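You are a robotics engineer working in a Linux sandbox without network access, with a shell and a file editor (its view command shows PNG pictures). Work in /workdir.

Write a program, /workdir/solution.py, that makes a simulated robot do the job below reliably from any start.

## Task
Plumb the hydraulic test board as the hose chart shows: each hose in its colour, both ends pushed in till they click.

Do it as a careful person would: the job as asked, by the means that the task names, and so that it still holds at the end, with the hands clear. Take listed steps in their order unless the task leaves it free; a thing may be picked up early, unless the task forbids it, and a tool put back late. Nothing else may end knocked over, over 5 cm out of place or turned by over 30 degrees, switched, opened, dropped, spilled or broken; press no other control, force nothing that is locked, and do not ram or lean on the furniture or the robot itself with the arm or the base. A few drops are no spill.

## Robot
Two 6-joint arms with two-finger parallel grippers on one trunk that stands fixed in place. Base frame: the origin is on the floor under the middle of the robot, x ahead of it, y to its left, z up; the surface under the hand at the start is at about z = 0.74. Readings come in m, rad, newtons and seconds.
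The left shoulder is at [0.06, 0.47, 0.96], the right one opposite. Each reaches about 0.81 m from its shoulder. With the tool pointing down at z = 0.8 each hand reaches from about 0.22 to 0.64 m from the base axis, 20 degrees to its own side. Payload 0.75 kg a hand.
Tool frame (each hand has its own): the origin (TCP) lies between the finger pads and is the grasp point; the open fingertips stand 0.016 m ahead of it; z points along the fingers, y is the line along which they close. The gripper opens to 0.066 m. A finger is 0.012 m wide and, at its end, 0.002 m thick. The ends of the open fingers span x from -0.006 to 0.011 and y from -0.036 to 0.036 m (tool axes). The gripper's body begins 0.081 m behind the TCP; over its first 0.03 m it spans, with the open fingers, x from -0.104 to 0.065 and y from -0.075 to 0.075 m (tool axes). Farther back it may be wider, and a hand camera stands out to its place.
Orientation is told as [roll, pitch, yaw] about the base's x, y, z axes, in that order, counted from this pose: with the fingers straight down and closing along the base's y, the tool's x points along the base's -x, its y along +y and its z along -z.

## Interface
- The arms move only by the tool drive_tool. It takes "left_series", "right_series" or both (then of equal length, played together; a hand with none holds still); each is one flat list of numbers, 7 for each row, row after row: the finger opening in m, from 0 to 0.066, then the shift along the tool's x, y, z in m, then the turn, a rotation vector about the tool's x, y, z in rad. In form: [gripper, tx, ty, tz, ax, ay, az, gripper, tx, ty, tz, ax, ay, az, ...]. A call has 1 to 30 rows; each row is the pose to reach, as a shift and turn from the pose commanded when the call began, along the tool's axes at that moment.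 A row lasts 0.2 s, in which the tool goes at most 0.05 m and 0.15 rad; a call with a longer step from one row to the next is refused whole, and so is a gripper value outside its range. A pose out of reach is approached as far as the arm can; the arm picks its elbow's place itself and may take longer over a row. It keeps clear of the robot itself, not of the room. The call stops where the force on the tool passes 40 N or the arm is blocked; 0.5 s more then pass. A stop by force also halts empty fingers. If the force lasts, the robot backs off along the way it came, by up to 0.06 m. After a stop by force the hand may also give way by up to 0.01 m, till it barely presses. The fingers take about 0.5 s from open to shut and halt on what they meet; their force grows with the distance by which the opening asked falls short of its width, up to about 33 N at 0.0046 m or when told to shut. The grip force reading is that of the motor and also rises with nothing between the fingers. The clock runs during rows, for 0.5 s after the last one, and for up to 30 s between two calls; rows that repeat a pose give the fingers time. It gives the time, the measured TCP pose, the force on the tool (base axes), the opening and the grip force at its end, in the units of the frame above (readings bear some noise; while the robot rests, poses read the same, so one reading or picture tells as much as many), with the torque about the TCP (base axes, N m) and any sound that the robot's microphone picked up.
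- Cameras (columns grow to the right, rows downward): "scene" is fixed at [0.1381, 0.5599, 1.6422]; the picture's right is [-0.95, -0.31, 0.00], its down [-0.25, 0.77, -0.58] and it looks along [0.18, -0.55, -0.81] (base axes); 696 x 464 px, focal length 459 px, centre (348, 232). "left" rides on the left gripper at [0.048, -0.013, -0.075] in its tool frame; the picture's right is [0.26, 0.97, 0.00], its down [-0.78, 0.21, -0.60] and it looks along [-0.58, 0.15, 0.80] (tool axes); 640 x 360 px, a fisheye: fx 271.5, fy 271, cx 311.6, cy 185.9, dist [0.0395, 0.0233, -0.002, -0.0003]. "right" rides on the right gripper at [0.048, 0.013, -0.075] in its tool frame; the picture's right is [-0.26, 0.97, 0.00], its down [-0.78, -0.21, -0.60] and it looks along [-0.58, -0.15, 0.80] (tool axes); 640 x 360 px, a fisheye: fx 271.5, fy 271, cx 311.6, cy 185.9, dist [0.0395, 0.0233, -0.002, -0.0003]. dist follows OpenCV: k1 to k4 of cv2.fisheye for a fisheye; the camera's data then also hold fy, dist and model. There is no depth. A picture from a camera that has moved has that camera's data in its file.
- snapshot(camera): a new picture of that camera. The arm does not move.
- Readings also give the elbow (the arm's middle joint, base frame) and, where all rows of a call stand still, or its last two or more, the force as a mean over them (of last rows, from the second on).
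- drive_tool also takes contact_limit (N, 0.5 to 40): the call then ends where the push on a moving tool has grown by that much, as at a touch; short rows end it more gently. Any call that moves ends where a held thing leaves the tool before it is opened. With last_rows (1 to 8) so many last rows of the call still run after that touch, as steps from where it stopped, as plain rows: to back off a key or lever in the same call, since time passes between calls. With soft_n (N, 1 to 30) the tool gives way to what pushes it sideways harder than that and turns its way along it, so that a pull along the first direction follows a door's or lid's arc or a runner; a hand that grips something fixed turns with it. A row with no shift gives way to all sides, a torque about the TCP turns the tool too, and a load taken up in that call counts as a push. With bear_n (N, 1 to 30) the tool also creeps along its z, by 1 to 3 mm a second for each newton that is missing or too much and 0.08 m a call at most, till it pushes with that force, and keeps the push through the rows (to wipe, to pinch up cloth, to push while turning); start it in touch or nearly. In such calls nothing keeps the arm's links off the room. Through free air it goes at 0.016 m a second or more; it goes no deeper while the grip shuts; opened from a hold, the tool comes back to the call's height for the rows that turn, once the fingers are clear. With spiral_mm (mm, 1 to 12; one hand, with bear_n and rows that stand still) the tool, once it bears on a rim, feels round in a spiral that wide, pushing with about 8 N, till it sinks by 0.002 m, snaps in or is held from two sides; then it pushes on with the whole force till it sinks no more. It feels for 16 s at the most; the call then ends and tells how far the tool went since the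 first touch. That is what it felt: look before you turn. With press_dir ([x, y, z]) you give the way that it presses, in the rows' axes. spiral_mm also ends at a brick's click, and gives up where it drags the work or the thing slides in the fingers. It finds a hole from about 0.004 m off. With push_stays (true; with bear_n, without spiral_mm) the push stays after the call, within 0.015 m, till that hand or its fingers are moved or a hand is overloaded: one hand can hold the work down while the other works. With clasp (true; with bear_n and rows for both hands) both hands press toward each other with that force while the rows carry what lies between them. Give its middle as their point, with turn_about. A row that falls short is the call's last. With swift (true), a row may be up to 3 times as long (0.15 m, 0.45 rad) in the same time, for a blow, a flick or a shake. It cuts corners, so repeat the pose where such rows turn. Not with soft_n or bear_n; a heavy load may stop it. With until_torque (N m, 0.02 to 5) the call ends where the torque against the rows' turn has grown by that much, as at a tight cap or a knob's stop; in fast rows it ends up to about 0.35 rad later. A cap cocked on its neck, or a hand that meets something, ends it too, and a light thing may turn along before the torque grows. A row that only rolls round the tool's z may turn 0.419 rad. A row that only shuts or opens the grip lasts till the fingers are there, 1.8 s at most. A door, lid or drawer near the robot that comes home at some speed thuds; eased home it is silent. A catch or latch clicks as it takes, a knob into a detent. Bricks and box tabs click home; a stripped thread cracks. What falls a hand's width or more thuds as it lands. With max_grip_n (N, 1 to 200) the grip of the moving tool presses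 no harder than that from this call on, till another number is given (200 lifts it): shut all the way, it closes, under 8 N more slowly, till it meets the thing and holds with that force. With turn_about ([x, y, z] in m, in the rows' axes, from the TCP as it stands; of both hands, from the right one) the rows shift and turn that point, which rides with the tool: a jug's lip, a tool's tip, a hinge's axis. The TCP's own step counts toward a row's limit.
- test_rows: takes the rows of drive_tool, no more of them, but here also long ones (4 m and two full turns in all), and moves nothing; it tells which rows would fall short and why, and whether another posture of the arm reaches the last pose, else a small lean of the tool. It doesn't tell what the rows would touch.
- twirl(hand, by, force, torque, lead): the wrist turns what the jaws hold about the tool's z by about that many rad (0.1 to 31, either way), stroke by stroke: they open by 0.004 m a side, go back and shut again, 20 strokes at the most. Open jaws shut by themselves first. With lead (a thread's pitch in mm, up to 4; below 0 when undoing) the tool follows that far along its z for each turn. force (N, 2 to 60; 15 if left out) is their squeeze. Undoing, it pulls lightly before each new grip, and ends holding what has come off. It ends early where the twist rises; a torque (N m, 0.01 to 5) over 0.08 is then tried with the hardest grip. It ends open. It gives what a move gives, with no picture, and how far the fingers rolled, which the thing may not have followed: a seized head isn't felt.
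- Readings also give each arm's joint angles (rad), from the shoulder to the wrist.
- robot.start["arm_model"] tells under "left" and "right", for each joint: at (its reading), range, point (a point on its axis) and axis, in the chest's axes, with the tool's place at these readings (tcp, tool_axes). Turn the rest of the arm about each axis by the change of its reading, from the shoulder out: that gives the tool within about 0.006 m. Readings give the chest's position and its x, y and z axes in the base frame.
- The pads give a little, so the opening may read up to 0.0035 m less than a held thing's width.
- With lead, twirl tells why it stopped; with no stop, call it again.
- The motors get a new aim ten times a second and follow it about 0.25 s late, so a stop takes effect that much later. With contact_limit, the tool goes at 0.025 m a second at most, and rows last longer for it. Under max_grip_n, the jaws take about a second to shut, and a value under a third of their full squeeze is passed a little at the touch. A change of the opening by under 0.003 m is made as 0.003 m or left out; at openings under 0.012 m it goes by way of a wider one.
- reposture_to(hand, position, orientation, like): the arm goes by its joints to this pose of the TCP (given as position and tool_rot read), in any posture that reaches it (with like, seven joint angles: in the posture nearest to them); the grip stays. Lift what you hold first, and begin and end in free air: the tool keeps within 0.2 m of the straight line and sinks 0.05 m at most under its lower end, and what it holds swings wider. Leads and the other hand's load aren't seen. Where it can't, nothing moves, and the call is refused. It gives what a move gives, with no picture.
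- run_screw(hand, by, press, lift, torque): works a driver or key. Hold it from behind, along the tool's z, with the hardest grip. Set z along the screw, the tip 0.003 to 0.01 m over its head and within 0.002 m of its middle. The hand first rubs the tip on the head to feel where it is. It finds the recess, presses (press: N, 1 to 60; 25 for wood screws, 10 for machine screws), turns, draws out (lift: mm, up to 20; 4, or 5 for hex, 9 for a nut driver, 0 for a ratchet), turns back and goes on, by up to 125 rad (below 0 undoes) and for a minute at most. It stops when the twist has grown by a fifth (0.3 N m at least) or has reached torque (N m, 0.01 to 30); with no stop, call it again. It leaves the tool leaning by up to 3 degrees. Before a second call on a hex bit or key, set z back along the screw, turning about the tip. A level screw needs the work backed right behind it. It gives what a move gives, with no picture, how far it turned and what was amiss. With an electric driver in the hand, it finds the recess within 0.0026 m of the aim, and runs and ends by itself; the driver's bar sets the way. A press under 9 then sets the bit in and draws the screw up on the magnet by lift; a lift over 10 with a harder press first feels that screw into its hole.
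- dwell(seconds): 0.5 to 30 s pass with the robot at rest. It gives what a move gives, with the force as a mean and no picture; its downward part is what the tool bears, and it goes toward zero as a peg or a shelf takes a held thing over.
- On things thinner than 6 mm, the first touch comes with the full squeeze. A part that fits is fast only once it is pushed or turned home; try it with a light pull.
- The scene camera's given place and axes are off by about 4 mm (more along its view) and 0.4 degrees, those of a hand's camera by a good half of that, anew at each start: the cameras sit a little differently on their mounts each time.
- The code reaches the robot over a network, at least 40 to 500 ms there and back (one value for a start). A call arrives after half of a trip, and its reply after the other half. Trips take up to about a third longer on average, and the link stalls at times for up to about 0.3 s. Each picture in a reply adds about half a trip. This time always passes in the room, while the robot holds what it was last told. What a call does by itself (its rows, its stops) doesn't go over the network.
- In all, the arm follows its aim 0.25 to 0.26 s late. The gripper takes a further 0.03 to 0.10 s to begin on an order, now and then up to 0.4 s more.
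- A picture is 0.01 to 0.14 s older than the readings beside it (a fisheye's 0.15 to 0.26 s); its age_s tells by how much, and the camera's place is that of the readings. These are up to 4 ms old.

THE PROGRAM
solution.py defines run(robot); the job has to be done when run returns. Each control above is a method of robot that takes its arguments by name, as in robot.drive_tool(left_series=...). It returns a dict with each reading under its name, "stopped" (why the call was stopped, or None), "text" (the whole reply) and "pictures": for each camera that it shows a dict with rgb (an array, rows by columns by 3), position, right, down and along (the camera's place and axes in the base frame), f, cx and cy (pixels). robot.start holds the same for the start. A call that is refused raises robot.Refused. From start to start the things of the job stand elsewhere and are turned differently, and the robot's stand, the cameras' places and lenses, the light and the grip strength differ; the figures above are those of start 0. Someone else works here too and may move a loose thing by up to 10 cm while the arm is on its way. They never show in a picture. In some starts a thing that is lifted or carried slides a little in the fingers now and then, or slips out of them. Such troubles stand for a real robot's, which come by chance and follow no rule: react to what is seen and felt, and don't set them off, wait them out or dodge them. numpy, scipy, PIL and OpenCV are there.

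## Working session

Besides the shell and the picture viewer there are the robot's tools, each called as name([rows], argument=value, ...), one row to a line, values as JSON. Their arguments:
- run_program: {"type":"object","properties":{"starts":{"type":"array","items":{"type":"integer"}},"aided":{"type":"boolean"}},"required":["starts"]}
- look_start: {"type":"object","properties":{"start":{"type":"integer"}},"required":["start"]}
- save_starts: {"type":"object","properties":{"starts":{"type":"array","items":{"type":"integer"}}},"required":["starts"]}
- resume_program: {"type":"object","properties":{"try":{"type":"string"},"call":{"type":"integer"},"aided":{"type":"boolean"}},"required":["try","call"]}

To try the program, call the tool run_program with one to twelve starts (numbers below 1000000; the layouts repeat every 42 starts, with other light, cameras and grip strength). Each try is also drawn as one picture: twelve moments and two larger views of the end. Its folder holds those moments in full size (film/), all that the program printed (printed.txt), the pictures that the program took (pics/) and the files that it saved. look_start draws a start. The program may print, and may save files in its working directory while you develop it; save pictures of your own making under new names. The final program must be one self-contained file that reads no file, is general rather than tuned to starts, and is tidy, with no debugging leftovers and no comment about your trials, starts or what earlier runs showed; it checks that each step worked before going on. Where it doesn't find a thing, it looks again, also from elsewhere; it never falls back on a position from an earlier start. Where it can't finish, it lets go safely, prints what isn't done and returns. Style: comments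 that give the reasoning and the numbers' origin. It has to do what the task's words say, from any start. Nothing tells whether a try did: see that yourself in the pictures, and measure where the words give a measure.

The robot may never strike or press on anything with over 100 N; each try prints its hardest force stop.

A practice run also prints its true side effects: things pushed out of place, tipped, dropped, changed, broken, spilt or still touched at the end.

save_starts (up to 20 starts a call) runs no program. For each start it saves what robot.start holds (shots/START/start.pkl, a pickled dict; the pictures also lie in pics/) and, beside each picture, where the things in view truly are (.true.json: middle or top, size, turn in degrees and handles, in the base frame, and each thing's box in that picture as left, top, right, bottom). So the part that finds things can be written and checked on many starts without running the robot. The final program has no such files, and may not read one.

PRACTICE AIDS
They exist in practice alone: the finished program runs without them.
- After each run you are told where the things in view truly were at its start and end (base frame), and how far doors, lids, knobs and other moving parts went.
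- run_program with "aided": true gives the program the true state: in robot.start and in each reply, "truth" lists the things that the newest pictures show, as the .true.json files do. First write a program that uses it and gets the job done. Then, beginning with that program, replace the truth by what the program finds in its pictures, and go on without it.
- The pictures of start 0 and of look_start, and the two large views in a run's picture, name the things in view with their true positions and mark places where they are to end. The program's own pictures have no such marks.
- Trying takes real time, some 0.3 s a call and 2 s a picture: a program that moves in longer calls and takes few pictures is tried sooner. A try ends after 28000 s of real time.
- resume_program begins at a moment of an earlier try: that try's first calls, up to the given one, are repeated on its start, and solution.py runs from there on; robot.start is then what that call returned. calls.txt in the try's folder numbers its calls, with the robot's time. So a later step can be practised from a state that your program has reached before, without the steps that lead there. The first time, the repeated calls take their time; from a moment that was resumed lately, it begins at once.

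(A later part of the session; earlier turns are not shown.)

```bash
cd /workdir; cat src/70_hand.py | head -420
```

```text
# ------------------------------------------------------------------ one hand's skills
# A plug lies level and goes in upright.  Pinched with the fingers at 52 degrees to it, the hand
# clears the table at the pick by its one camera, and the board at the port by the other.

FIRM_ANGLE, FIRM_BACK = 52 * DEG, 0.0235    # the grip for plugging: angle, distance from the tip
# At a port near the board's edge the hand may lie flatter, so it may stand steeper at the pick; a
# grip farther back raises it at the port, to the same end.  Rows: angle, distance from the tip, cost.
FIRM_GRIPS = [(FIRM_ANGLE, FIRM_BACK, 0), (57 * DEG, FIRM_BACK, 1), (63 * DEG, FIRM_BACK, 2),
              (60 * DEG, 0.0265, 2.5), (70 * DEG, FIRM_BACK, 3)]
# Any other grip only serves to move a plug, and may take it by the hose just behind it.
LOOSE_GRIPS = [(angle * DEG, back, cost + more)
               for angle, cost in ((52, 0), (70, 0), (90, 0), (110, 0.1), (128, 0.3), (35, 0.5))
               for back, more in ((FIRM_BACK, 0), (0.03, 0.4), (0.042, 1.5), (0.055, 2.5))]
PINCH = np.array([0.0, 0, 0.0137])          # where a plug's axis crosses the pads, tool frame
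STRADDLE, NARROW = 0.024, 0.017             # openings that leave 6 and 2.5 mm on each side of a plug
BACK_OFF = 0.03                             # takes the open fingers well off a plug
WINDOW = np.array([0.024, 0, 0.016])        # the camera sees freely past this point by the fingertips
# A plug scores 0.6 to 0.85.  Other things reach 0.6 in one far picture, but only 0.5 in two near ones.
GOOD_SCORE, FAIR_SCORE = 0.65, 0.52
LYING_Z = 0.0061                            # height of a plug's axis when it lies on a flat of its collar
COLOURS = sorted({colour for colour, _, _ in CHART})
PALE = ("white", "blue")                    # colours that don't stand out on the next tables
TETHERED = (0, 0.92)                        # heights for a plug whose other end is in a port
SUNK = 0.0013                               # taps on a rim agree to 0.7 mm; the bore takes 2 mm and more
# Where to try for the bore, along and across the fingers (mm).  Its funnel is good for 2 mm, and
# the plug's place in the fingers is least sure along the camera's line of sight.
SEARCH = [(0, 0), (2.3, 0), (-2.3, 0), (0, -2.3), (0, 2.3), (4.6, 0), (-4.6, 0),
          (2.6, 2.4), (-2.6, -2.4), (2.6, -2.4), (-2.6, 2.4), (6.9, 0), (-6.9, 0)]


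def frames(z, x):
    """Right-handed axes with this z, and x as near the given one as can be."""
    z, x = np.broadcast_arrays(unit(z), np.asarray(x, float))
    x = unit(x - dot(x, z)[..., None] * z)
    return np.stack([x, np.cross(z, x), z], -1)


def dipping(direction, dip):
    return np.cos(dip)[..., None] * heading(direction) + np.sin(dip)[..., None] * DOWN


def level(v):
    return unit(v * np.array([1, 1, 0]) + [1e-9, 0, 0])


def grasp_poses(plug, angle, back, roll, flip, deeper):
    """Tool poses that pinch a plug `back` from its tip.  `angle` lies between fingers and plug,
    `roll` tips the hand sideways from overhead, and `flip` puts the camera on the hose's side."""
    rolled = frames(plug.axis, UP + [1e-3, 0, 0]) @ about(2, roll)
    axes = rolled @ about(1, -angle) @ about(2, np.pi * flip)
    return plug.tip - back[:, None] * plug.axis - deeper[:, None] * rolled[..., 0] - axes @ PINCH, axes


def gripped(angle, back):
    """A plug in the tool frame, as such a grip holds it."""
    axis = about(1, angle) @ UP
    return Plug(PINCH + back * axis, axis)


def holding(held, tips, axes, toward):
    """Tool poses that put the held plug's tip at `tips`, pointing along `axes`, with the fingers
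    pointing as near `toward` as that leaves them."""
    tool = frames(axes, toward) @ frames(held.axis, np.array([0, 0, 1.0])).T
    return tips - tool @ held.tip, tool


def downward(axes, roll):
    """The way down across each axis, turned about it by `roll`."""
    return (frames(axes, DOWN) @ about(2, roll))[..., 0]


def options(*choices):
    """All combinations of (value, cost) choices: one array of values for each, and the summed cost."""
    table = np.array(list(itertools.product(*choices)), float)
    return (*table[:, :, 0].T, table[:, :, 1].sum(1))


def both_ways(*choices):
    return [(sign * degrees * DEG, cost) for degrees, cost in choices for sign in ((1, -1) if degrees else (1,))]


def clearance(points, others):
    """Level distance from each point to the nearest of the others."""
    return np.min(norm((points[..., None, :] - others)[..., :2]), -1, initial=1.0)


class Hand:
    def __init__(self, arm, room):
        self.arm, self.room, self.board = arm, room, room.board
        self.held, self.colour = None, None     # the plug in the fingers, in the tool frame
        self.firm = False                       # whether that is the grip for plugging
        self.hoses = self.lumps = np.zeros((0, 3))      # what lies on this hand's side of the table
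        self.resting = {}                       # colour: the plugs that were last seen lying there
        self.awkward = np.zeros((0, 3))         # places where no firm grip was to be had

    def spot(self, x, outward, z=TABLE_Z):
        """A point of the board frame, with y counted toward this hand's side."""
        return self.board.to_base(np.stack(np.broadcast_arrays(x, outward * self.arm.outward, z), -1))

    def go_home(self):
        if np.abs(self.arm.q - self.arm.home).max() > 0.05:
            self.room.travel(self.arm, self.arm.home, self.held)

    def shift(self, by, pace=0.012, **more):
        position, axes = self.arm.pose
        return self.arm.move(self.arm.posture(position + by, axes), pace=pace, **more)

    def shifted(self, posture, by):
        _, _, position, axes = chain(self.arm.shoulder, posture)
        return nearest_posture(self.arm.shoulder, position + by, axes, posture)

    def carried(self):
        """The held plug in the base frame."""
        position, axes = self.arm.pose
        return Plug(position + axes @ self.held.tip, axes @ self.held.axis, 1, self.held.roll)

    # -------------------------------------------------------------- finding

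    def face(self, target, sight, distance, like=None, along=None):
        """Turn the camera on `target` along about this line of sight, if there is room for that.
        The gap between the fingers can be laid `along` a direction from the target."""
        spin, tip, tilt, far, cost = options(
            [(a, 0 if along is None else 3 * abs(a)) for a in np.arange(-6, 6) * 30 * DEG],
            both_ways((0, 0), (20, 0.6), (40, 1.5)), both_ways((0, 0), (20, 0.6), (40, 1.5)),
            [(distance, 0), (distance + 0.06, 0.7)])
        camera = self.arm.mount[0]
        ray = unit(WINDOW - camera)
        axes = (frames(sight, [1, 0, 0] if along is None else -along) @ about(0, tip) @ about(1, tilt)
                @ about(2, spin) @ frames(ray, [1, 0, 0]).T)
        positions = target - dot(axes, (camera + far[:, None] * ray)[:, None])
        _, posture = self.room.best(self.arm, positions, axes, cost, like)
        return posture is not None and self.room.travel(self.arm, posture, opening=OPEN, rest=SETTLE)

    def view(self, *where):
        """A picture from there, or None.  Plugs that are home are masked in it, with 2 mm to
        spare, so that none is taken for a loose one."""
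        if not self.face(*where):
            return None
        view = self.arm.look()
        circle = heading(np.arange(8) * np.pi / 4)
        hull = np.concatenate([r * circle + z * UP for r, z in ((0.009, 0), (0.009, 0.023), (0.005, 0.03))])
        for port in map(self.board.port, self.room.seated):
            if (port - view.position) @ view.axes[:, 2] > 0.02:
                view.hide(port + hull)
        return view

    def empty_ports(self):
        """The ports whose rings show, which a plug's collar would cover.  Hoses hide some of
        them, so the hand looks from its own side and from the front."""
        empty = set()
        for direction in (-self.arm.outward * np.pi / 2, 0):
            if self.face(self.spot(0.07, 0.06, PORT_Z), dipping(direction, 60 * DEG), 0.3):
                indices, _ = measure_rings(self.arm.look(), self.board.to_base(PORT_POINTS), 0.002)
                log('  rings at', [PORT_NAMES[k] for k in indices])  # dev
                empty |= {PORT_NAMES[k] for k in indices}
        return empty

    def hose_shows(self, view, points):
        pixels, own_table = view.project(points), np.abs(self.board.from_base(points)[..., 1]) < TABLE_SIDE - 0.003
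        fits = [view.read(view.colour(c), pixels) * (own_table | (c not in PALE)) for c in COLOURS]
        return np.max(fits, 0) * view.read(view.free, pixels) > 0.5

    def survey(self):
        """Look over this side of the table and note where hoses and their thicker plugs lie."""
        view = self.view(self.spot(-0.015, 0.28), DOWN, 0.29, self.arm.home, heading(self.board.place[2]))
        if view:
            grid = self.spot(*np.meshgrid(np.arange(-0.09, 0.3, 0.002), np.arange(0.18, 0.5, 0.002)), TABLE_Z + 0.004)
            shows = self.hose_shows(view, grid)
            self.hoses = grid[shows][::2]
            self.lumps = grid[cv2.erode(shows.astype(np.uint8), np.ones((4, 4), np.uint8), borderValue=0) > 0]
        return view

    def ill_placed(self, tips, axes):
        """Penalty for plugs that would reach into the board or the table, and less for floating ones."""
        points = np.stack([tips, tips - NIPPLE_END * axes, tips - BODY_END * axes])
        gap = (points[..., 2] - self.room.ground(points) - [[0.001], [0.004], [0.004]]).min(0)
        return 0.3 * ramp(gap, 0, -0.01) + 0.1 * ramp(gap, 0.008, 0.04)

    def lying(self, tips, axes):
        """Penalty for plugs that don't lie flat on the table."""
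        return ((tips[:, 2] - TABLE_Z - LYING_Z) / 0.025) ** 2 + (axes[:, 2] / 0.6) ** 2

    def loose(self, points):
        """Which points are over the table and apart from every plug that is home."""
        seated = np.reshape([self.board.port(name) for name in self.room.seated], (-1, 3))
        x, y, _ = self.board.from_base(points).T
        return (np.abs(y) < 0.53) & (x > -0.15) & (x < 0.4) & ((clearance(points, seated) > 0.014) | (points[:, 2] < 0.77))

    def plugs_in(self, views, colour, allowed=None, flat=False):
        def passes(points):
            return self.loose(points) & (allowed(points) if allowed else True)

        levels, dips = ([0.746], [0]) if flat else ([0.746, 0.758, 0.772, 0.786, 0.8], [0, 0.45, 0.9])
        plugs = find_plugs(views, colour, levels, dips, passes, self.lying if flat else self.ill_placed)
        return [p for p in plugs if passes(p.middle[None])[0]]

    def close_look(self, colour, plug, like):
        """Two near pictures from either side of the plug, and its pose from both."""
        along = level(plug.axis)
        sight = unit(DOWN + 0.15 * along)
        views = [self.view(plug.middle, turn(side * 0.33 * along) @ sight, 0.14, like) for side in (-1, 1)]
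        views = [v for v in views if v]
        if not views:
            return None, []
        near = refine_plug(views, colour, plug, 0.004, 0.15, self.ill_placed, rounds=16)
        if near.score < GOOD_SCORE:
            near = max([near, *self.plugs_in(views, colour, lambda p: norm(p - plug.middle) < 0.04)],
                       key=lambda p: p.score)
        log('  close look', show(near), tell(self.arm, colour, near))  # dev
        # A white plug on the pale manifold scores as little as 0.54, but there it has just been laid.
        expected = plug.score == 1 and norm(near.middle - plug.middle) < 0.02
        return (near if near.score > FAIR_SCORE - 0.07 * expected else None), views

    def crowded(self, views, plug, opening):
        """Whether another hose runs alongside where the fingers would sweep it up with the plug."""
        if plug.at(FIRM_BACK)[2] > TABLE_Z + 0.012 or self.room.ground(plug.middle) > TABLE_Z:
            return False
        back, aside = np.meshgrid(np.linspace(0.016, 0.034, 7), np.linspace(0.0082, opening / 2 + 0.0015, 5))
        across = np.cross(UP, level(plug.axis))
        for side in (-across, across):
            points = (plug.at(back[..., None]) + aside[..., None] * side) * [1, 1, 0] + (TABLE_Z + 0.003) * UP
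            view = max(views, key=lambda v: (v.position - plug.middle) @ side)
            if self.hose_shows(view, points).any(0).mean() > 0.5:
                return True
        return False

    # -------------------------------------------------------------- picking

    def grasp_for(self, plug, firm_grips, views=()):
        """The best grasp as (posture, opening, whether it serves for plugging, its values), or None.
        One of the `firm_grips` comes first, if any are given."""
        firm, grips = bool(firm_grips), np.array(firm_grips or LOOSE_GRIPS)
        which, *values, cost = options(
            list(enumerate(grips[:, 2])), both_ways((0, 0), (15, 0.3), (30, 0.6), (45, 1.2), (60, 1.8)),
            [(0, 0)] if firm else [(0, 0), (1, 0.1)], [(0.004, 0), (0.002, 0.2), (0, 0.4)])
        values = [*grips[which.astype(int), :2].T, *values]
        # The fingertips may just touch what the plug lies on, even if it seems to lie a little low.
        body = plug.at(FIRM_BACK)
        low = min(0, body[2] - self.room.ground(body) - LYING_Z) - 0.001
        ways = [(opening, low) for opening in (STRADDLE, NARROW) if not (views and self.crowded(views, plug, opening))]
        if len(ways) < 2: log('  crowded', len(ways))  # dev
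        if not firm:
            # Fingertips that stay 3 mm up pass over a hose, and still get the plug's widest line.
            ways += [(STRADDLE, low + 0.004), (STRADDLE, low)]
        for opening, room in ways:
            index, posture = self.room.best(self.arm, *grasp_poses(plug, *values), cost,
                                            opening=opening, finger_room=room)
            if posture is not None:
                return posture, opening, firm, [v[index:index + 1] for v in values]
        return self.grasp_for(plug, (), views) if firm else None

    def pick(self, colour, plug, firm_grips):
        """Take hold of a plug that was seen about there.  Tells whether the hand went down for it."""
        grasp = self.grasp_for(plug, firm_grips)
        plug, views = self.close_look(colour, plug, grasp[0] if grasp else None)
        trailing, self.room.trailing = self.room.trailing, None     # the fingers go round this hose
        grasp = plug and self.grasp_for(plug, firm_grips, views)
        if grasp:
            self.take(colour, plug, views, *grasp)
            if firm_grips and not (self.held and self.firm):
                self.awkward = np.r_[self.awkward, [plug.middle]]
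        self.room.trailing = None if self.held else trailing
        return bool(grasp)

    def take(self, colour, plug, views, posture, opening, firm, values):
        arm = self.arm
        fingers = chain(arm.shoulder, posture)[3][:, 1]
        above = unit(UP - fingers[2] * fingers)             # the fingers straddle the plug all this way
        if not self.room.travel(arm, self.shifted(posture, 0.025 * above), opening=opening, rest=SETTLE):
            return
        views.append(arm.look())
        plug = refine_plug(views, colour, plug, 0.0012, 0.04, self.ill_placed)
        now = plug_scores(views[-1:], colour, plug.tip[None], plug.axis[None], plug.roll, 0.001)[0]
        log('  above', show(plug), 'now %.2f' % now, 'firm' if firm else 'LOOSE', (np.ravel(values) * [57.3, 1000, 57.3, 1, 1000]).round(), opening, posture.round(2))  # dev
        if now < 0.65 * plug.score:                         # it is no longer where it was
            return
        position, axes = (v[0] for v in grasp_poses(plug, *values))
        arm.move(arm.posture(position, axes), pace=0.006, rest=SETTLE)
        miss = position - arm.pose[0]
        if norm(miss[:2]) > 0.002 or not -0.004 < miss[2] < 0.002:
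            arm.move(arm.posture(position + 0.012 * above, axes), pace=0.012, rest=0, learn=False)
            arm.move(arm.posture(position + miss * [0.7, 0.7, 0.4], axes), pace=0.005, rest=SETTLE, learn=False)
        views.append(arm.look())
        plug = refine_plug(views, colour, plug, 0.001, 0.03, self.ill_placed)
        position, axes = views[-1].tool
        arm.grip(0)
        # The pads draw the plug onto their middle plane.
        self.held = Plug((plug.tip - position) @ axes * [1, 0, 1], plug.axis @ axes * [1, 0, 1], roll=plug.roll)
        self.colour, self.firm = colour, firm and self.holds_firmly()
        log('  picked', show(plug), tell(arm, colour, plug), 'miss', (miss * 1000).round(1), inhand(self.held), 'y %.1f' % ((plug.at(0.023) - position) @ axes[:, 1] * 1000), 'w', arm.width)  # dev
        if not 0.001 < arm.width < 0.0135:                  # nothing, or a hose along with the plug
            self.let_go(above)
            return
        self.lumps = self.lumps[norm(self.lumps - plug.middle) > 0.025]
        self.resting[colour] = [p for p in self.resting.get(colour, ()) if norm(p.middle - plug.middle) > 0.015]
        self.shift(0.03 * above, rest=0)
        self.still_held()

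    def holds_firmly(self):
        """Whether the pads are well over the plug's body, which reads 0.0105 across its flats."""
        back, deeper, _ = (self.held.tip - PINCH) @ frames(self.held.axis, [1, 0, 0])[:, [2, 0, 1]]
        return self.arm.width > 0.0095 and 0.017 < back < 0.0305 and deeper > -0.0032

    def still_held(self):
        if self.arm.width < 0.001:
            if self.held: log('LOST')  # dev
            self.held = None
        return self.held is not None

    def let_go(self, away):
        self.arm.grip(STRADDLE)
        self.held = None
        self.shift(BACK_OFF * away, rest=0)

    # -------------------------------------------------------------- carrying and laying down

    def dangle(self, over, pointing, heights=(0, 1.1)):
        """Lift the held end till the other hangs just above `over`.  That end hangs 0.2 m lower,
        and from 0.13 m behind a level plug to 0.06 m behind an upright one."""
        swing, dip, roll, short, cost = options(
            both_ways((0, 0), (20, 0.3), (40, 0.8), (70, 2)), [(d * DEG, cost) for d, cost in ((0, 2), (20, 0), (45, 0), (65, 0))],
            both_ways((0, 0), (25, 0.3), (50, 0.8)), [(0, 0), (0.04, 1.5), (0.08, 3), (0.14, 5)])
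        direction = azimuth(pointing) + swing
        axes = dipping(direction, dip)
        tips = over + heading(direction) * (0.13 - 0.045 * dip + short)[:, None] + 0.215 * UP
        _, posture = self.room.best(self.arm, *holding(self.held, tips, axes, downward(axes, roll)), cost,
                                    opening=STRADDLE)
        if posture is None: log('NO DANGLE')  # dev
        if posture is not None:
            self.room.travel(self.arm, posture, self.held, heights, pace=0.025, rest=2)
            log('  dangle', show(self.carried()), posture.round(2))  # dev
        return self.still_held()

    def place_for(self, middles, directions, cost):
        """The posture that lays the held plug down at the best of these places, and that plug."""
        cost = cost + 2 * (norm(middles[:, None, :2] - self.awkward[:, :2]) < 0.025).sum(1)
        which, roll, extra = options(list(enumerate(cost)), both_ways((0, 0), (15, 0.3), (30, 0.8), (45, 1.5)))
        axes, middles = heading(directions[which.astype(int)]), middles[which.astype(int)]
        tips = middles * [1, 1, 0] + np.outer(self.room.ground(middles) + LYING_Z, UP) + axes * PLUG_LENGTH / 2
        # Where the hand has no room to lay it flat, it lets go a little higher up, or tip first.
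        for lift, dip in ((0.001, 0), (0.004, 0), (0.008, 0), (0.016, 0), (0.03, 0), (0.01, 30), (0.045, 0), (0.03, 45)):
            tilted = dipping(azimuth(axes), dip * DEG)
            poses = holding(self.held, tips + lift * UP, tilted, downward(tilted, roll))
            index, posture = self.room.best(self.arm, *poses, extra, opening=STRADDLE, finger_room=0)
            if posture is not None:
                return posture, Plug(tips[index], axes[index], 1)
        return None, None

    def lay(self, middles, directions, cost, tethered=False, heights=(0, 1.1)):
        """Lay the held plug down, the hose in line behind it.  Gives the plug as it should lie."""
        posture, plug = self.place_for(middles, directions, cost)
        if posture is None:
            log('NO PLACE')  # dev
            return None
        if not tethered:
            tail = plug.middle - 0.3 * plug.axis            # a little too far, so that it is drawn straight
            if not self.dangle(tail * [1, 1, 0] + self.room.ground(tail) * UP, plug.axis, heights):
                return None
        if not self.room.travel(self.arm, self.shifted(posture, 0.03 * UP), self.held, TETHERED, pace=0.025, rest=0):
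            return None
        self.arm.move(posture, pace=0.008)
        if not self.still_held():
            return None
        self.let_go(UP)
        log('  laid', show(plug), posture.round(2))  # dev
        self.lumps = np.r_[self.lumps, plug.at(np.linspace(0.01, 0.03, 3)[:, None])]
        return plug

    def park(self, outward, heights=(0, 1.1)):
        """Lay a free hose on this side like the others: plug toward the robot, about that far out.
        It must not come to lie over another plug, or it would be lifted along with that one.
        On the left there is room on the next table; on the right the front corner is open."""
        lanes = [*np.arange(0.22, 0.365, 0.01), *[0.42, 0.46] * (self.arm.side == "left" and self.colour not in PALE)]
        x, y, cost = options([(x, 8 * x) for x in np.arange(-0.03, 0.09, 0.02)], [(y, 12 * abs(outward - y)) for y in lanes])
        middles, direction = self.spot(x, y), np.full(len(x), self.board.place[2] + np.pi)
        lane = middles[:, None] - heading(direction)[:, None] * np.arange(0.03, 0.16, 0.015)[:, None]
        cost += (4 * ramp(clearance(middles, self.hoses), 0.025, 0.01) + 4 * ramp(clearance(middles, self.lumps), 0.035, 0.018)
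                 + 4 * ramp(clearance(lane, self.lumps).min(1), 0.024, 0.01)
                 + 2 * ramp(clearance(lane, self.hoses), 0.02, 0.005).mean(1)
                 + 3 * (self.arm.side == "right") * ramp(y, 0.32, 0.36) * ramp(x, 0.05, -0.03))
        return self.lay(middles, direction, cost, heights=heights)

    def landings(self, name, reach):
        """Places, directions and costs for the loose end of a hose that is in this port.  Hoses on
        the table run across it, which does no harm; other plugs and the board's blocks do."""
        directions = self.board.place[2] + self.arm.outward * np.arange(60, 110, 4) * DEG
        middles = self.board.port(name) * [1, 1, 0] + reach * heading(directions) + (TABLE_Z + LYING_Z) * UP
        local = self.board.from_base(middles)
        return middles, directions, (
            3 * ramp(clearance(middles, self.lumps), 0.045, 0.015) + 8 * np.abs(local[:, 0] - 0.02)
            + 2 * ramp(block_distance(local, BOARD_BLOCKS[2:]), 0.04, 0) + 3 * ramp(local[:, 0], 0.005, -0.04))

    def landing(self, name):
        """The best place for the end that a hose's own arch puts down 0.17 m from this port."""
        middles, _, cost = self.landings(name, 0.17)
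        return middles[cost.argmin()]

    def put_aside(self, anchor):
        """Lay the held plug where it can be taken afresh; `anchor` is the port of its other end."""
        if not self.still_held():
            return None
        if anchor:
            middles, directions, cost = self.landings(anchor, 0.21)
            clear = block_distance(self.board.from_base(middles), BOARD_BLOCKS[2:]) > 0.025     # room for the fingers
            plug = self.lay(middles[clear], directions[clear], cost[clear], tethered=True)
        else:
            plug = self.park(0.29)
        self.set_down()
        return plug

    def set_down(self):
        """If a plug is still held, lower it to whatever is under it, as far as there is room, and let go."""
        if not self.still_held():
            return
        path = [self.shifted(self.arm.q, drop * DOWN) for drop in np.arange(0, 0.3, 0.005)]
        fingers, body, _ = self.room.gaps(self.arm, np.nan_to_num(path), STRADDLE, self.held)
        clear = np.cumprod(np.isfinite(path).all(1) & (np.minimum(fingers, body) > 0.004))
        if clear.sum() > 1:
```

```bash
cd /workdir; sed -n 420,610p src/70_hand.py
```

```text
        if clear.sum() > 1:
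            self.arm.move(path[clear.sum() - 1], pace=0.02)
        self.let_go(UP)

    # -------------------------------------------------------------- plugging

    def firm_grips(self, name):
        """The grips that leave the hand room at this port, even if they come out 2 degrees steeper
        and 1.5 mm nearer the tip."""
        def fits(angle, back, _):
            return self.port_posture(name, gripped(angle + 2 * DEG, back - 0.0015), self.board.port(name)) is not None

        return FIRM_GRIPS[:1] + [grip for grip in FIRM_GRIPS[1:] if fits(*grip)]

    def port_posture(self, name, held, other_end):
        """The posture with the held plug home in this port.  The hand leans over its own side,
        and the hose, which runs to `other_end`, should pass beside the hand's broad rail."""
        arm, port = self.arm, self.board.port(name)
        directions = -arm.outward * np.arange(0, 135, 5) * DEG
        positions, axes = holding(held, port + SEAT_DEPTH * DOWN, DOWN, heading(directions))
        q = np.nan_to_num(inverse(arm.shoulder, positions, axes)[:, 0])
        # With the wrist stretched, small steps of the tool take large ones of its joints.
        stretched = ramp(q[:, 4], 0.4, 0.15)
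        over_hand = ramp(np.arccos(-heading(directions) @ level(other_end - port)), 80 * DEG, 35 * DEG)
        like = inverse(arm.shoulder, self.spot(0, 0.1, 0.8), leaning(-arm.outward * 45 * DEG, FIRM_ANGLE))[0]
        _, backed_off = self.room.rate(arm, positions - BACK_OFF * axes[..., 2], axes, STRADDLE, 0.001)
        cost = 3 * stretched + 2 * over_hand + np.where(np.isfinite(backed_off).any(1), 0, 5)
        cost[stand_gap(arm, q, 0.018) < 0] = np.inf         # the push aims that much deeper than it gets
        return self.room.best(arm, positions, axes, cost, like, opening=STRADDLE, finger_room=0.001)[1]

    def follow_slide(self, view):
        """Follow a plug that has slid in the fingers, and give how far it went."""
        slides = np.linspace(-0.012, 0.012, 49)
        tips = self.held.tip + slides[:, None] * self.held.axis
        position, tool = view.tool
        scores = plug_scores([view], self.colour, position + tips @ tool.T,
                             np.tile(tool @ self.held.axis, (len(tips), 1)), 0.26, 0.0008)
        k = int(scores.argmax())
        log('  hold: slide %.1f score %.2f w %.4f' % (slides[k] * 1000, scores[k], self.arm.width), tell(self.arm, self.colour, self.carried()))  # dev
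        if abs(slides[k]) > 0.001:
            self.held = Plug(tips[k], self.held.axis)
        return abs(slides[k])

    def port_in(self, view, name):
        """Where the port is by the rings near it in this picture, trusting the calibration to 1 mm."""
        ports, port = self.board.to_base(PORT_POINTS), self.board.port(name)
        ports = ports[norm(ports - port) < 0.09]
        indices, pixels = measure_rings(view, ports, 0.006)

        def residuals(x):
            return np.r_[(view.project(ports[indices] + x) - pixels).ravel(), x / 0.001]

        shift = robust_fit(residuals, np.zeros(3), rounds=2, scale=3)
        log('  rings', len(indices), (shift * 1000).round(1))  # dev
        return port + shift

    def upright(self, tip, toward, like):
        """The posture that holds the plug upright with its tip at this point."""
        return nearest_posture(self.arm.shoulder, *holding(self.held, tip, DOWN, toward), like)

    def give(self):
        """How far each joint yields to a newton that pushes the held plug's tip up."""
        lever = self.arm.pose[1] @ self.held.tip
        return jacobian(self.arm.shoulder, self.arm.q).T @ np.r_[DOWN, np.cross(lever, DOWN)] / STIFFNESS

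    def tap(self, point, toward):
        """Feel for the bore at this point.  A hand that veers on the rim under load tips the plug
        in the fingers.  So the tip comes down with hardly any force, and then the shoulder alone
        presses, with 10 N, while the joints beyond are aimed at the middle of their friction."""
        arm = self.arm
        lifted = self.carried().tip * [1, 1, 0] + (point[2] + 0.008) * UP
        tips = [lifted] * int(lifted[2] > self.carried().tip[2]) + [
            point + h * UP for h in (0.012, 0.012, 0.007, 0.003, 0, -0.002, -0.002)]
        aims = arm.aims([self.upright(tip, toward, arm.q) for tip in tips])
        eased = aims[-1] - arm.friction * arm.way * [0, 0, 1, 1, 1, 1]
        arm.send(np.r_[aims, [eased + self.give() * [0, load, *[0.8 * load] * 4] for load in (3, 6, 10, 10)]])
        return self.carried().tip

    def push(self, rows, toward):
        """Move the tip through rows of (point, newtons that it may meet).  Each joint is sent ahead
        by what it will yield under that load, or the hand would veer off and tip the plug over."""
        arm = self.arm
        path = [self.upright(point, toward, arm.q) for point, _ in rows]
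        arm.send(arm.aims(path) + np.outer([load for _, load in rows], self.give()))

    def push_home(self, port, toward):
        """From the mouth of the bore.  A plug that is askew jams, so then the hand rocks it."""
        tip, snaps = self.carried().tip, self.arm.sounds.count("snap")
        # Under load the hand veers forward, by 0.4 mm in a good push and 2 mm in one that jams.
        home = np.r_[tip[:2], port[2] - SEAT_DEPTH] - 0.0007 * toward
        self.push([(tip + share * (home - tip), load) for share, load in ((0.3, 12), (0.7, 17), (1, 22), (1, 22))], toward)
        self.note('push', port, toward)  # dev
        for way in (toward, np.cross(UP, toward)):
            if self.arm.sounds.count("snap") == snaps:
                self.push([(home + mm / 1000 * way, 22) for mm in (-1.5, -3, -3, -1.5, 0, 1.5, 3, 3, 1.5, 0)], toward)
                self.note('rock', port, toward)  # dev

    def note(self, tag, port, toward):  # dev
        d = (self.carried().tip - port) * 1000; log('  %-6s tip %.1f %.1f %.1f' % (tag, d @ toward, d @ np.cross(UP, toward), d[2]), self.arm.force)  # dev

    def plug_in(self, name, other_end, heights):
        """Put the held plug into a port.  True once it has clicked and the fingers are off it."""
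        arm = self.arm
        posture = self.port_posture(name, self.held, other_end)
        if posture is None:
            log('NO PORT POSTURE')  # dev
            return False
        toward = level(chain(arm.shoulder, posture)[3][:, 2])
        log('  port', name, 'az %.0f' % (azimuth(toward) / DEG), posture.round(2))  # dev
        port, snaps = self.board.port(name), arm.sounds.count("snap")
        over = self.upright(port + 0.045 * UP, toward, posture)
        if not self.room.travel(arm, over, self.held, heights, pace=0.025, rest=0):
            return False
        # A plug that a push has shifted in the fingers is askew as well, and has to be taken afresh.
        for tolerated in (np.inf, 0.002):
            arm.move(self.upright(port + 0.02 * UP, toward, posture), pace=0.012, rest=SETTLE)
            view = arm.look()
            if not (self.still_held() and self.follow_slide(view) < tolerated and self.holds_firmly()):
                break
            port = self.port_in(view, name)
            rim = self.find_bore(port, toward)
            if rim and arm.sounds.count("snap") == snaps:
                self.push_home(np.r_[port[:2], rim], toward)
            if arm.sounds.count("snap") > snaps:
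                arm.relax()
                self.room.seated[name] = self.colour
                self.let_go(-arm.pose[1][:, 2])
                return True
            self.shift(0.015 * UP, pace=0.005, rest=0, learn=False)
            if not rim:
                break
        return False

    def find_bore(self, port, toward):
        """Tap round the port till the tip sinks in, and give the rim's level as felt, or None.
        The first tap is meant for the rim: the tip's height is known to 1 mm only, and it sinks
        by no more than 2 to 4 mm before it meets the catch.  Each tap lands about 1 mm off its
        aim, so it is the landings that count as tried."""
        across = np.cross(UP, toward)
        points = port + np.array(SEARCH) / 1000 @ [toward, across]
        # The first tap tends to land wide of the shoulder, so it is aimed at that side of the rim.
        aim = port + np.copysign(0.0048, across @ (port - self.arm.shoulder)) * across
        landings, lead = np.zeros((0, 3)), np.zeros(3)
        for _ in range(15):
            tip = self.tap(aim + lead, toward)
            self.note('tap', port, toward)  # dev
            landings = np.r_[landings, [tip]]
            rim = landings[:, 2].max()
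            if tip[2] < rim - SUNK:
                return rim
            untried = points[clearance(points, landings[landings[:, 2] > rim - SUNK]) > 0.0013]
            if not len(untried) or abs(rim - port[2]) > 0.005:
                break
            lead += (aim - tip) * [0.3, 0.3, 0]
            aim = np.r_[untried[0, :2], rim]
        return None

    def unplug(self, name):
        """Take the plug out of this port again.  True once it is in the fingers."""
        arm, port, grip = self.arm, self.board.port(name), gripped(FIRM_ANGLE, FIRM_BACK)
        colour, pops = self.room.seated.pop(name), arm.sounds.count("pop")
        posture = self.port_posture(name, grip, self.board.port("stick rod"))
        if posture is not None:
            fingers = chain(arm.shoulder, posture)[3][:, 2]
            if self.room.travel(arm, self.shifted(posture, -BACK_OFF * fingers), opening=STRADDLE):
                arm.move(posture, pace=0.005, rest=SETTLE)
                arm.grip(0)
                self.held, self.colour = grip, colour
                tip = self.carried().tip
                for load in (10, 16, 20, 23, 26, 29, 29):   # the catch lets go at 20 to 25 N
                    self.push([(tip + 0.002 * UP, -load)] * 3, level(fingers))
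                    self.note('pull', port, level(fingers))  # dev
                    if arm.sounds.count("pop") > pops:
                        self.shift(0.02 * UP, rest=0, learn=False)
                        return self.still_held()
                # A pull that fails may still have drawn the plug up by some millimetres.
                arm.relax()
                self.push([(tip - 0.001 * UP, load) for load in (0, 12, 17, 22, 22)], level(fingers))
                self.note('back', port, level(fingers))  # dev
                arm.relax()
                self.let_go(-fingers)
        self.room.seated[name] = colour
        return False
```

```bash
cd /workdir; cat src/10_geometry.py src/20_board.py src/30_view.py
```

```text
import copy
import itertools

import cv2
import numpy as np
from scipy.spatial.transform import Rotation
from scipy.special import erf

UP = np.array([0.0, 0.0, 1.0])
DOWN = -UP
DEG = np.pi / 180


def unit(v):
    v = np.asarray(v, float)
    return v / (np.linalg.norm(v, axis=-1, keepdims=True) + 1e-12)


def norm(v):
    return np.linalg.norm(v, axis=-1)


def dot(a, b):
    return np.sum(a * b, axis=-1)


def turn(vector):
    """Rotation matrix of a rotation vector."""
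    return cv2.Rodrigues(np.asarray(vector, float))[0]


def turn_vector(matrix):
    return Rotation.from_matrix(matrix).as_rotvec()


def about(axis, angle):
    """Rotation matrices about x (0), y (1) or z (2), for one angle or an array of them."""
    angle = np.asarray(angle, float)
    m = np.zeros(angle.shape + (3, 3))
    i, j = (axis + 1) % 3, (axis + 2) % 3
    m[..., axis, axis] = 1
    m[..., i, i] = m[..., j, j] = np.cos(angle)
    m[..., j, i] = np.sin(angle)
    m[..., i, j] = -m[..., j, i]
    return m


def heading(angle):
    angle = np.asarray(angle, float)
    return np.stack([np.cos(angle), np.sin(angle), 0 * angle], -1)


def azimuth(v):
    return np.arctan2(v[..., 1], v[..., 0])


def leaning(direction, lean):
    """Tool axes that point `lean` off the vertical toward azimuth `direction`, camera side low."""
    return about(2, direction) @ about(1, -lean) @ TOOL_DOWN


def robust_fit(residuals, x, rounds=4, scale=1.5):
    """Gauss-Newton with Cauchy weights; residuals come in units of their own scatter."""
    x = np.array(x, float)
    for _ in range(rounds):
        r = residuals(x)
        jac = np.stack([(residuals(x + 1e-6 * e) - r) / 1e-6 for e in np.eye(len(x))], 1)
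        step = np.linalg.lstsq(jac, -r, rcond=None)[0] if np.median(np.abs(r)) > 3 * scale else 0 * x
        for _ in range(4):
            w = 1 / (1 + ((r + jac @ step) / scale) ** 2)
            step = -np.linalg.solve(jac.T @ (jac * w[:, None]) + 1e-6 * np.eye(len(x)), jac.T @ (w * r))
        x += step
    return x


# ------------------------------------------------------------------ arm kinematics
# Link sizes and joint ranges are those of robot.start["arm_model"].  The wrist's three axes
# meet in a point, so the inverse is in closed form.  Joints here: yaw, shoulder, elbow,
# forearm roll, wrist pitch, tool roll, counted in the right arm's sense for both arms.

TOOL_DOWN = np.diag([-1.0, 1.0, -1.0])
TOOL_IN_WRIST = np.array([[0.0, 0, 1], [0, 1, 0], [-1, 0, 0]])
UPPER_ARM, UPPER_ARM_KINK = np.hypot(0.06, 0.3), np.arctan2(0.06, 0.3)
FOREARM, HAND = 0.3, 0.1997
JOINT_MIN = np.array([-3.054, -1.815, 0.035, -3.054, -1.833, -3.054])
JOINT_MAX = np.array([3.054, 1.222, 3.107, 3.054, 2.199, 3.054])


def spare_range(q):
    """How far each joint is from its limits.  The elbow is straight at UPPER_ARM_KINK, and the
    arm is hard to steer near there."""
    return np.minimum(q - JOINT_MIN - [0, 0, UPPER_ARM_KINK + 0.15, 0, 0, 0], JOINT_MAX - q)


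def chain(shoulder, q):
    """Elbow, wrist, TCP and tool axes for joint angles q (..., 6)."""
    q = np.asarray(q, float)
    yaw = about(2, q[..., 0])
    elbow = shoulder + UPPER_ARM * (yaw @ about(1, q[..., 1] + UPPER_ARM_KINK))[..., 2]
    fore = yaw @ about(1, q[..., 1] + q[..., 2] - np.pi / 2)
    wrist = elbow + FOREARM * fore[..., 0]
    axes = fore @ about(0, q[..., 3]) @ about(1, q[..., 4]) @ about(0, q[..., 5]) @ TOOL_IN_WRIST
    return elbow, wrist, wrist + HAND * axes[..., 2], axes


def inverse(shoulder, position, axes):
    """Both wrist postures (..., 2, 6) for a tool pose, elbow up; NaN where it is out of reach."""
    w = position - HAND * axes[..., 2] - shoulder
    out, far = np.hypot(w[..., 0], w[..., 1]), norm(w)
    with np.errstate(invalid="ignore"):
        upper = np.arctan2(out, w[..., 2]) - np.arccos(
            (UPPER_ARM ** 2 + far ** 2 - FOREARM ** 2) / (2 * UPPER_ARM * far))
    fore = np.arctan2(out - UPPER_ARM * np.sin(upper), w[..., 2] - UPPER_ARM * np.cos(upper))
    yaw, lift = azimuth(w), upper - UPPER_ARM_KINK
    m = np.swapaxes(about(2, yaw) @ about(1, fore - np.pi / 2), -1, -2) @ axes @ TOOL_IN_WRIST.T
    pitch = np.arccos(np.clip(m[..., 0, 0], -1, 1))
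    return np.stack([np.stack([yaw, lift, fore - lift, np.arctan2(s * m[..., 1, 0], -s * m[..., 2, 0]),
                               s * pitch, np.arctan2(s * m[..., 0, 1], s * m[..., 0, 2])], -1)
                     for s in (1, -1)], -2)


def nearest_posture(shoulder, position, axes, like):
    """The posture for one pose that continues from `like` (angles may run past +-pi)."""
    both = like + (inverse(shoulder, position, axes) - like + np.pi) % (2 * np.pi) - np.pi
    return both[np.argmin(np.nan_to_num(np.abs(both - like).sum(-1), nan=99))]


def jacobian(shoulder, q):
    """TCP velocity (rows 0-2) and spin (rows 3-5) for unit speed of each joint."""
    elbow, wrist, tcp, axes = chain(shoulder, q)
    yaw = about(2, q[0])
    rolled = yaw @ about(1, q[1] + q[2] - np.pi / 2) @ about(0, q[3])
    hinges = np.array([UP, yaw[:, 1], yaw[:, 1], rolled[:, 0], rolled[:, 1], axes[:, 2]])
    return np.r_[np.cross(hinges, tcp - np.array([shoulder, shoulder, elbow, wrist, wrist, wrist])).T, hinges.T]


# ------------------------------------------------------------------ the job
# Board frame: origin under the middle of the manifold's row of ports, x away from the robot,
# y along the row, z as in the base frame.  The sizes are the board's own, measured from
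# calibrated hand-camera pictures; where the board stands is found anew in each run.

TABLE_Z, PLATE_Z, PORT_Z = 0.74, 0.748, 0.78
TABLE_SIDE = 0.385                          # at this y the next tables adjoin, equally high
PORTS = {name: (0.0, 0.038 * (3.5 - i)) for i, name in enumerate("PT123456")}
PORTS.update({"pump": (0.110, 0.130), "tank": (0.180, 0.105),
              "boom base": (0.085, 0.035), "boom rod": (0.155, 0.035),
              "stick base": (0.085, -0.045), "stick rod": (0.155, -0.045),
              "bucket base": (0.085, -0.125), "bucket rod": (0.155, -0.125)})
PORT_NAMES = list(PORTS)
PORT_POINTS = np.array([(*xy, PORT_Z) for xy in PORTS.values()])
RING_INNER, RING_OUTER = 0.0045, 0.0075     # the brass ring round each port

# The hose chart, from left to right.
CHART = [("red", "P", "pump"), ("blue", "T", "tank"),
         ("yellow", "1", "boom base"), ("yellow", "2", "boom rod"),
         ("green", "3", "stick base"), ("green", "4", "stick rod"),
         ("white", "5", "bucket base"), ("white", "6", "bucket rod")]

# A plug, by distance back from its tip: steel nipple, brass hexagon collar, coloured
# hexagon body, taper.  The hexagons' radii are to their corners.
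NIPPLE_END, COLLAR_END, BODY_END, PLUG_LENGTH = 0.009, 0.014, 0.0305, 0.036
NIPPLE_R, COLLAR_R, BODY_R, HOSE_R = 0.0025, 0.007, 0.0063, 0.002
HOSE_LENGTH = 0.257                         # between the two plugs


class Board:
    def __init__(self):
        self.place = np.array([0.34, 0.0, 0.0])     # x, y, yaw; a first guess of where to look

    def to_base(self, points, place=None):
        x, y, yaw = self.place if place is None else place
        return np.asarray(points, float) @ about(2, yaw).T + [x, y, 0]

    def from_base(self, points):
        x, y, yaw = self.place
        return (np.asarray(points, float) - [x, y, 0]) @ about(2, yaw)

    def port(self, name):
        return self.to_base((*PORTS[name], PORT_Z))


# ------------------------------------------------------------------ pictures

def ramp(x, zero, one):
    return np.clip((x - zero) / (one - zero), 0, 1)


class View:
    """One hand-camera picture and the place it was taken from."""

    def __init__(self, picture):
        self.rgb = np.asarray(picture["rgb"])
        self.position = np.array(picture["position"], float)
        u, _, vt = np.linalg.svd(np.array([picture["right"], picture["down"], picture["along"]], float).T)
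        self.axes = u @ vt
        self.focal = np.array([picture["f"], picture.get("fy", picture["f"])], float)
        self.centre = np.array([picture["cx"], picture["cy"]], float)
        self.lens = [float(k) for k in picture["dist"]]
        self.free = np.ones(self.rgb.shape[:2], np.float32)     # 0 where something hides the view
        self.gains = np.ones(3)
        self.maps = {}

    def placed(self, position, axes):
        other = copy.copy(self)
        other.position, other.axes = position, axes
        return other

    def stretch(self, angle):
        a, k = angle * angle, self.lens
        return 1 + a * (k[0] + a * (k[1] + a * (k[2] + a * k[3])))

    def project(self, points):
        q = ((points - self.position) @ self.axes).astype(np.result_type(points, np.float32))
        r = np.hypot(q[..., 0], q[..., 1]) + 1e-9
        angle = np.arctan2(r, q[..., 2])
        return self.centre + self.focal * q[..., :2] * (angle * self.stretch(angle) / r)[..., None]

    def rays(self, pixels):
        xy = (np.asarray(pixels, float) - self.centre) / self.focal
        angle = bent = norm(xy) + 1e-9
        for _ in range(8):
            angle = bent / self.stretch(angle)
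        return np.concatenate([xy * (np.sin(angle) / bent)[..., None], np.cos(angle)[..., None]], -1) @ self.axes.T

    def on_level(self, pixels, z):
        rays = self.rays(pixels)
        return self.position + rays * ((z - self.position[2]) / np.minimum(rays[..., 2], -1e-3))[..., None]

    def read(self, image, pixels):
        """Bilinear samples of an image at pixels of any shape; zero outside it."""
        flat = pixels.reshape(-1, 2).astype(np.float32)
        padded = np.zeros((-(-len(flat) // 512) * 512, 2), np.float32)
        padded[:len(flat)] = flat
        values = cv2.remap(image, padded.reshape(-1, 512, 2), None, cv2.INTER_LINEAR)
        return values.reshape(len(padded), -1)[:len(flat)].reshape(pixels.shape[:-1] + image.shape[2:])

    def sees(self, points):
        return self.read(self.free, self.project(points))

    def hide(self, points):
        cv2.fillConvexPoly(self.free, cv2.convexHull(np.round(self.project(points)).astype(np.int32)), 0)

    def hide_fingers(self, opening, tcp, axes):
        h, w = self.free.shape
        # The lens draws a circle of about 315 px radius; the corners outside it are black.
        self.free = (np.hypot(*np.meshgrid(np.arange(w) - w / 2, np.arange(h) - h / 2)) < 312).astype(np.float32)
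        for side in (-1, 1):
            for piece in finger_pieces(opening, side):
                a, b = piece[:, None, None], piece[None, :, None]
                self.hide(tcp + (a + (b - a) * np.linspace(0, 1, 5)[:, None]).reshape(-1, 3) @ axes.T)

    def balanced(self):
        """The picture without its colour cast; what the camera has clipped to white stays white."""
        if "rgb" not in self.maps:
            rgb = np.minimum(self.rgb * np.float32(self.gains / self.gains.min() / 255), 1)
            self.maps["rgb"] = cv2.GaussianBlur(rgb.astype(np.float32), (0, 0), 0.6)
        return self.maps["rgb"]

    def lab(self):
        if "lab" not in self.maps:
            self.maps["lab"] = cv2.cvtColor(self.balanced(), cv2.COLOR_RGB2Lab)
        return self.maps["lab"]

    def colour(self, name):
        """How well each pixel fits a material, 0 to 1.  Hue and saturation carry the decision,
        since the faces of one plug differ by a factor of three in brightness."""
        if name not in self.maps:
            hue, sat, value = cv2.split(cv2.cvtColor(self.balanced() + 0.02, cv2.COLOR_RGB2HSV))

            def near(middle, full, none):
                return ramp(np.abs((hue - middle + 180) % 360 - 180), none, full)

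            lit = ramp(value, 0.08, 0.16)
            # Yellow in a bright picture, and brass that mirrors a lamp, clip in red and then in
            # green; that makes them pale and takes their hue to 60 degrees.
            glare = near(58, 8, 16) * ramp(value, 0.85, 0.97)
            self.maps[name] = {
                "red": lambda: near(0, 12, 24) * ramp(sat, 0.25, 0.45) * lit,
                "blue": lambda: near(224, 18, 35) * ramp(sat, 0.28, 0.48) * lit,
                "green": lambda: near(132, 25, 50) * ramp(sat, 0.22, 0.4) * lit,
                "yellow": lambda: np.maximum(near(48, 8, 16) * ramp(sat, 0.42, 0.62) * lit, glare * ramp(sat, 0.25, 0.45)),
                "white": lambda: ramp(sat, 0.27, 0.15) * ramp(value, 0.25, 0.45),
                "brass": lambda: np.maximum(near(46, 16, 28) * ramp(sat, 0.35, 0.58) * lit, glare * ramp(sat, 0.04, 0.14)),
                "steel": lambda: ramp(sat, 0.38, 0.2),
            }[name]().astype(np.float32)
        return self.maps[name]


def finger_pieces(opening, side):
    """Convex pieces of one finger in the tool frame, from sections (z, x from, x to, thickness)."""
    rings = [np.array([(x, side * (opening / 2 + y), z) for x in (x0, x1) for y in (0, thick)])
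             for z, x0, x1, thick in FINGER_SECTIONS]
    return [np.r_[a, b] for a, b in zip(rings, rings[1:])]


FINGER_SECTIONS = [(0.0155, -0.002, 0.009, 0.002), (-0.03, -0.0095, 0.02, 0.019),
                   (-0.04, -0.011, 0.022, 0.036), (-0.075, -0.016, 0.024, 0.042)]


# ------------------------------------------------------------------ ports

def level_patch(view, centre, half, step):
    """Brassiness of the picture, laid out on the level of the ports round `centre`."""
    if "ring" not in view.maps:
        # Green less blue is high on brass, and near zero or below on all that surrounds a port.
        g, b = view.rgb[..., 1].astype(np.float32), view.rgb[..., 2].astype(np.float32)
        view.maps["ring"] = (g - b) / (g + b + 40)
    span = step * np.arange(-half, half + 1)
    pixels = view.project(centre + np.stack([*np.meshgrid(span, span), np.zeros((len(span),) * 2)], -1))
    return view.read(view.maps["ring"], pixels), view.read(view.free, pixels)


def ring_pattern(step, blur):
    half = round((RING_OUTER + 0.0021) / step)
    r = step * np.hypot(*np.mgrid[-half:half + 1, -half:half + 1])
    return (erf((r - RING_INNER) / blur) - erf((r - RING_OUTER) / blur)).astype(np.float32) / 2, half


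def find_rings(view, middle):
    """All ring-like spots on the level of the ports, best first."""
    step, half = 0.001, 330
    patch, free = level_patch(view, middle, half, step)
    pattern, n = ring_pattern(step, 0.0014)
    fit = cv2.matchTemplate(patch, pattern, cv2.TM_CCOEFF_NORMED)
    zero_mean = pattern - pattern.mean()
    depth = cv2.matchTemplate(patch, zero_mean / (zero_mean ** 2).sum(), cv2.TM_CCORR)
    fit[(depth < 0.04) | (free[n:-n, n:-n] < 0.5)] = 0
    rows, cols = np.nonzero((fit == cv2.dilate(fit, np.ones((11, 11)))) & (fit > 0.55))
    best = np.argsort(-fit[rows, cols])[:40]
    return middle + step * np.c_[cols[best] + n - half, rows[best] + n - half, 0 * best]


def measure_rings(view, ports, reach):
    """Indices and pixels of the ports' rings that show within `reach` of where they should."""
    step = 0.0004
    pattern, n = ring_pattern(step, 0.001)
    half = n + round(reach / step)
    indices, pixels = [], []
    for k, port in enumerate(ports):
        offset = view.position - port
        # Skip rings that are under about 3 px deep in the picture.
        if offset[2] <= 0 or dot(offset, offset) / offset[2] > 0.75:
            continue
        patch, free = level_patch(view, port, half, step)
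        fit = cv2.matchTemplate(patch, pattern, cv2.TM_CCOEFF_NORMED)
        i, j = np.unravel_index(fit.argmax(), fit.shape)
        if fit[i, j] < 0.72 or min(i, j) == 0 or max(i, j) == len(fit) - 1:
            continue
        if free[i:i + 2 * n + 1, j:j + 2 * n + 1][pattern > 0.3].min() < 0.5:
            continue
        fine = [(a - c) / (2 * (a + c - 2 * b)) for a, b, c in (fit[i, j - 1:j + 2], fit[i - 1:i + 2, j])]
        indices.append(k)
        pixels.append(view.project(port + step * np.array([j + fine[0] + n - half, i + fine[1] + n - half, 0])))
    return np.array(indices, int), np.reshape(pixels, (-1, 2))


def resect(view, points, pixels):
    """The view moved so that the points fall on the pixels."""
    def moved(x):
        return view.placed(view.position + x[:3], turn(x[3:]) @ view.axes)

    def residuals(x):
        return np.r_[(moved(x).project(points) - pixels).ravel(), x[:3] / 0.1, x[3:] / 0.3]

    return moved(robust_fit(residuals, np.zeros(6), rounds=6, scale=3))


def recognise_ports(view, ports):
    """Tell which ring is which port while the camera's turn is still up to 10 degrees off.
    Any two rings taken for two ports fix a similarity; the one that explains most rings wins."""
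    rings = find_rings(view, ports.mean(0))
    seen, model = rings[:, 0] + 1j * rings[:, 1], ports[:, 0] + 1j * ports[:, 1]
    guesses = []
    for a, b in itertools.combinations(range(min(len(seen), 14)), 2):
        factor = (seen[a] - seen[b]) / (model[:, None] - model + 1e-9)
        for i, j in zip(*np.nonzero((np.abs(np.log(np.abs(factor))) < 0.3) & (np.abs(np.angle(factor)) < 0.5))):
            miss = np.abs((seen[a] + factor[i, j] * (model - model[i]))[:, None] - seen)
            guesses.append((np.exp(-(miss.min(1) / 0.008) ** 2).sum(), miss.argmin(1), miss.min(1) < 0.012))
    best = np.zeros(0, int), np.zeros((0, 2))
    for _, ring_of, matched in sorted(guesses, key=lambda g: -g[0])[:5]:
        indices, pixels, trial = np.nonzero(matched)[0], view.project(rings[ring_of[matched]]), view
        for reach in (0.008, 0.003):
            if len(indices) >= 4:
                trial = resect(trial, ports[indices], pixels)
                indices, pixels = measure_rings(trial, ports, reach)
        # The manifold's ports alone are evenly spaced and could be miscounted by one.
        if len(indices) > len(best[0]) and (indices >= 8).sum() >= 2:
            best = indices, pixels
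    return best
```

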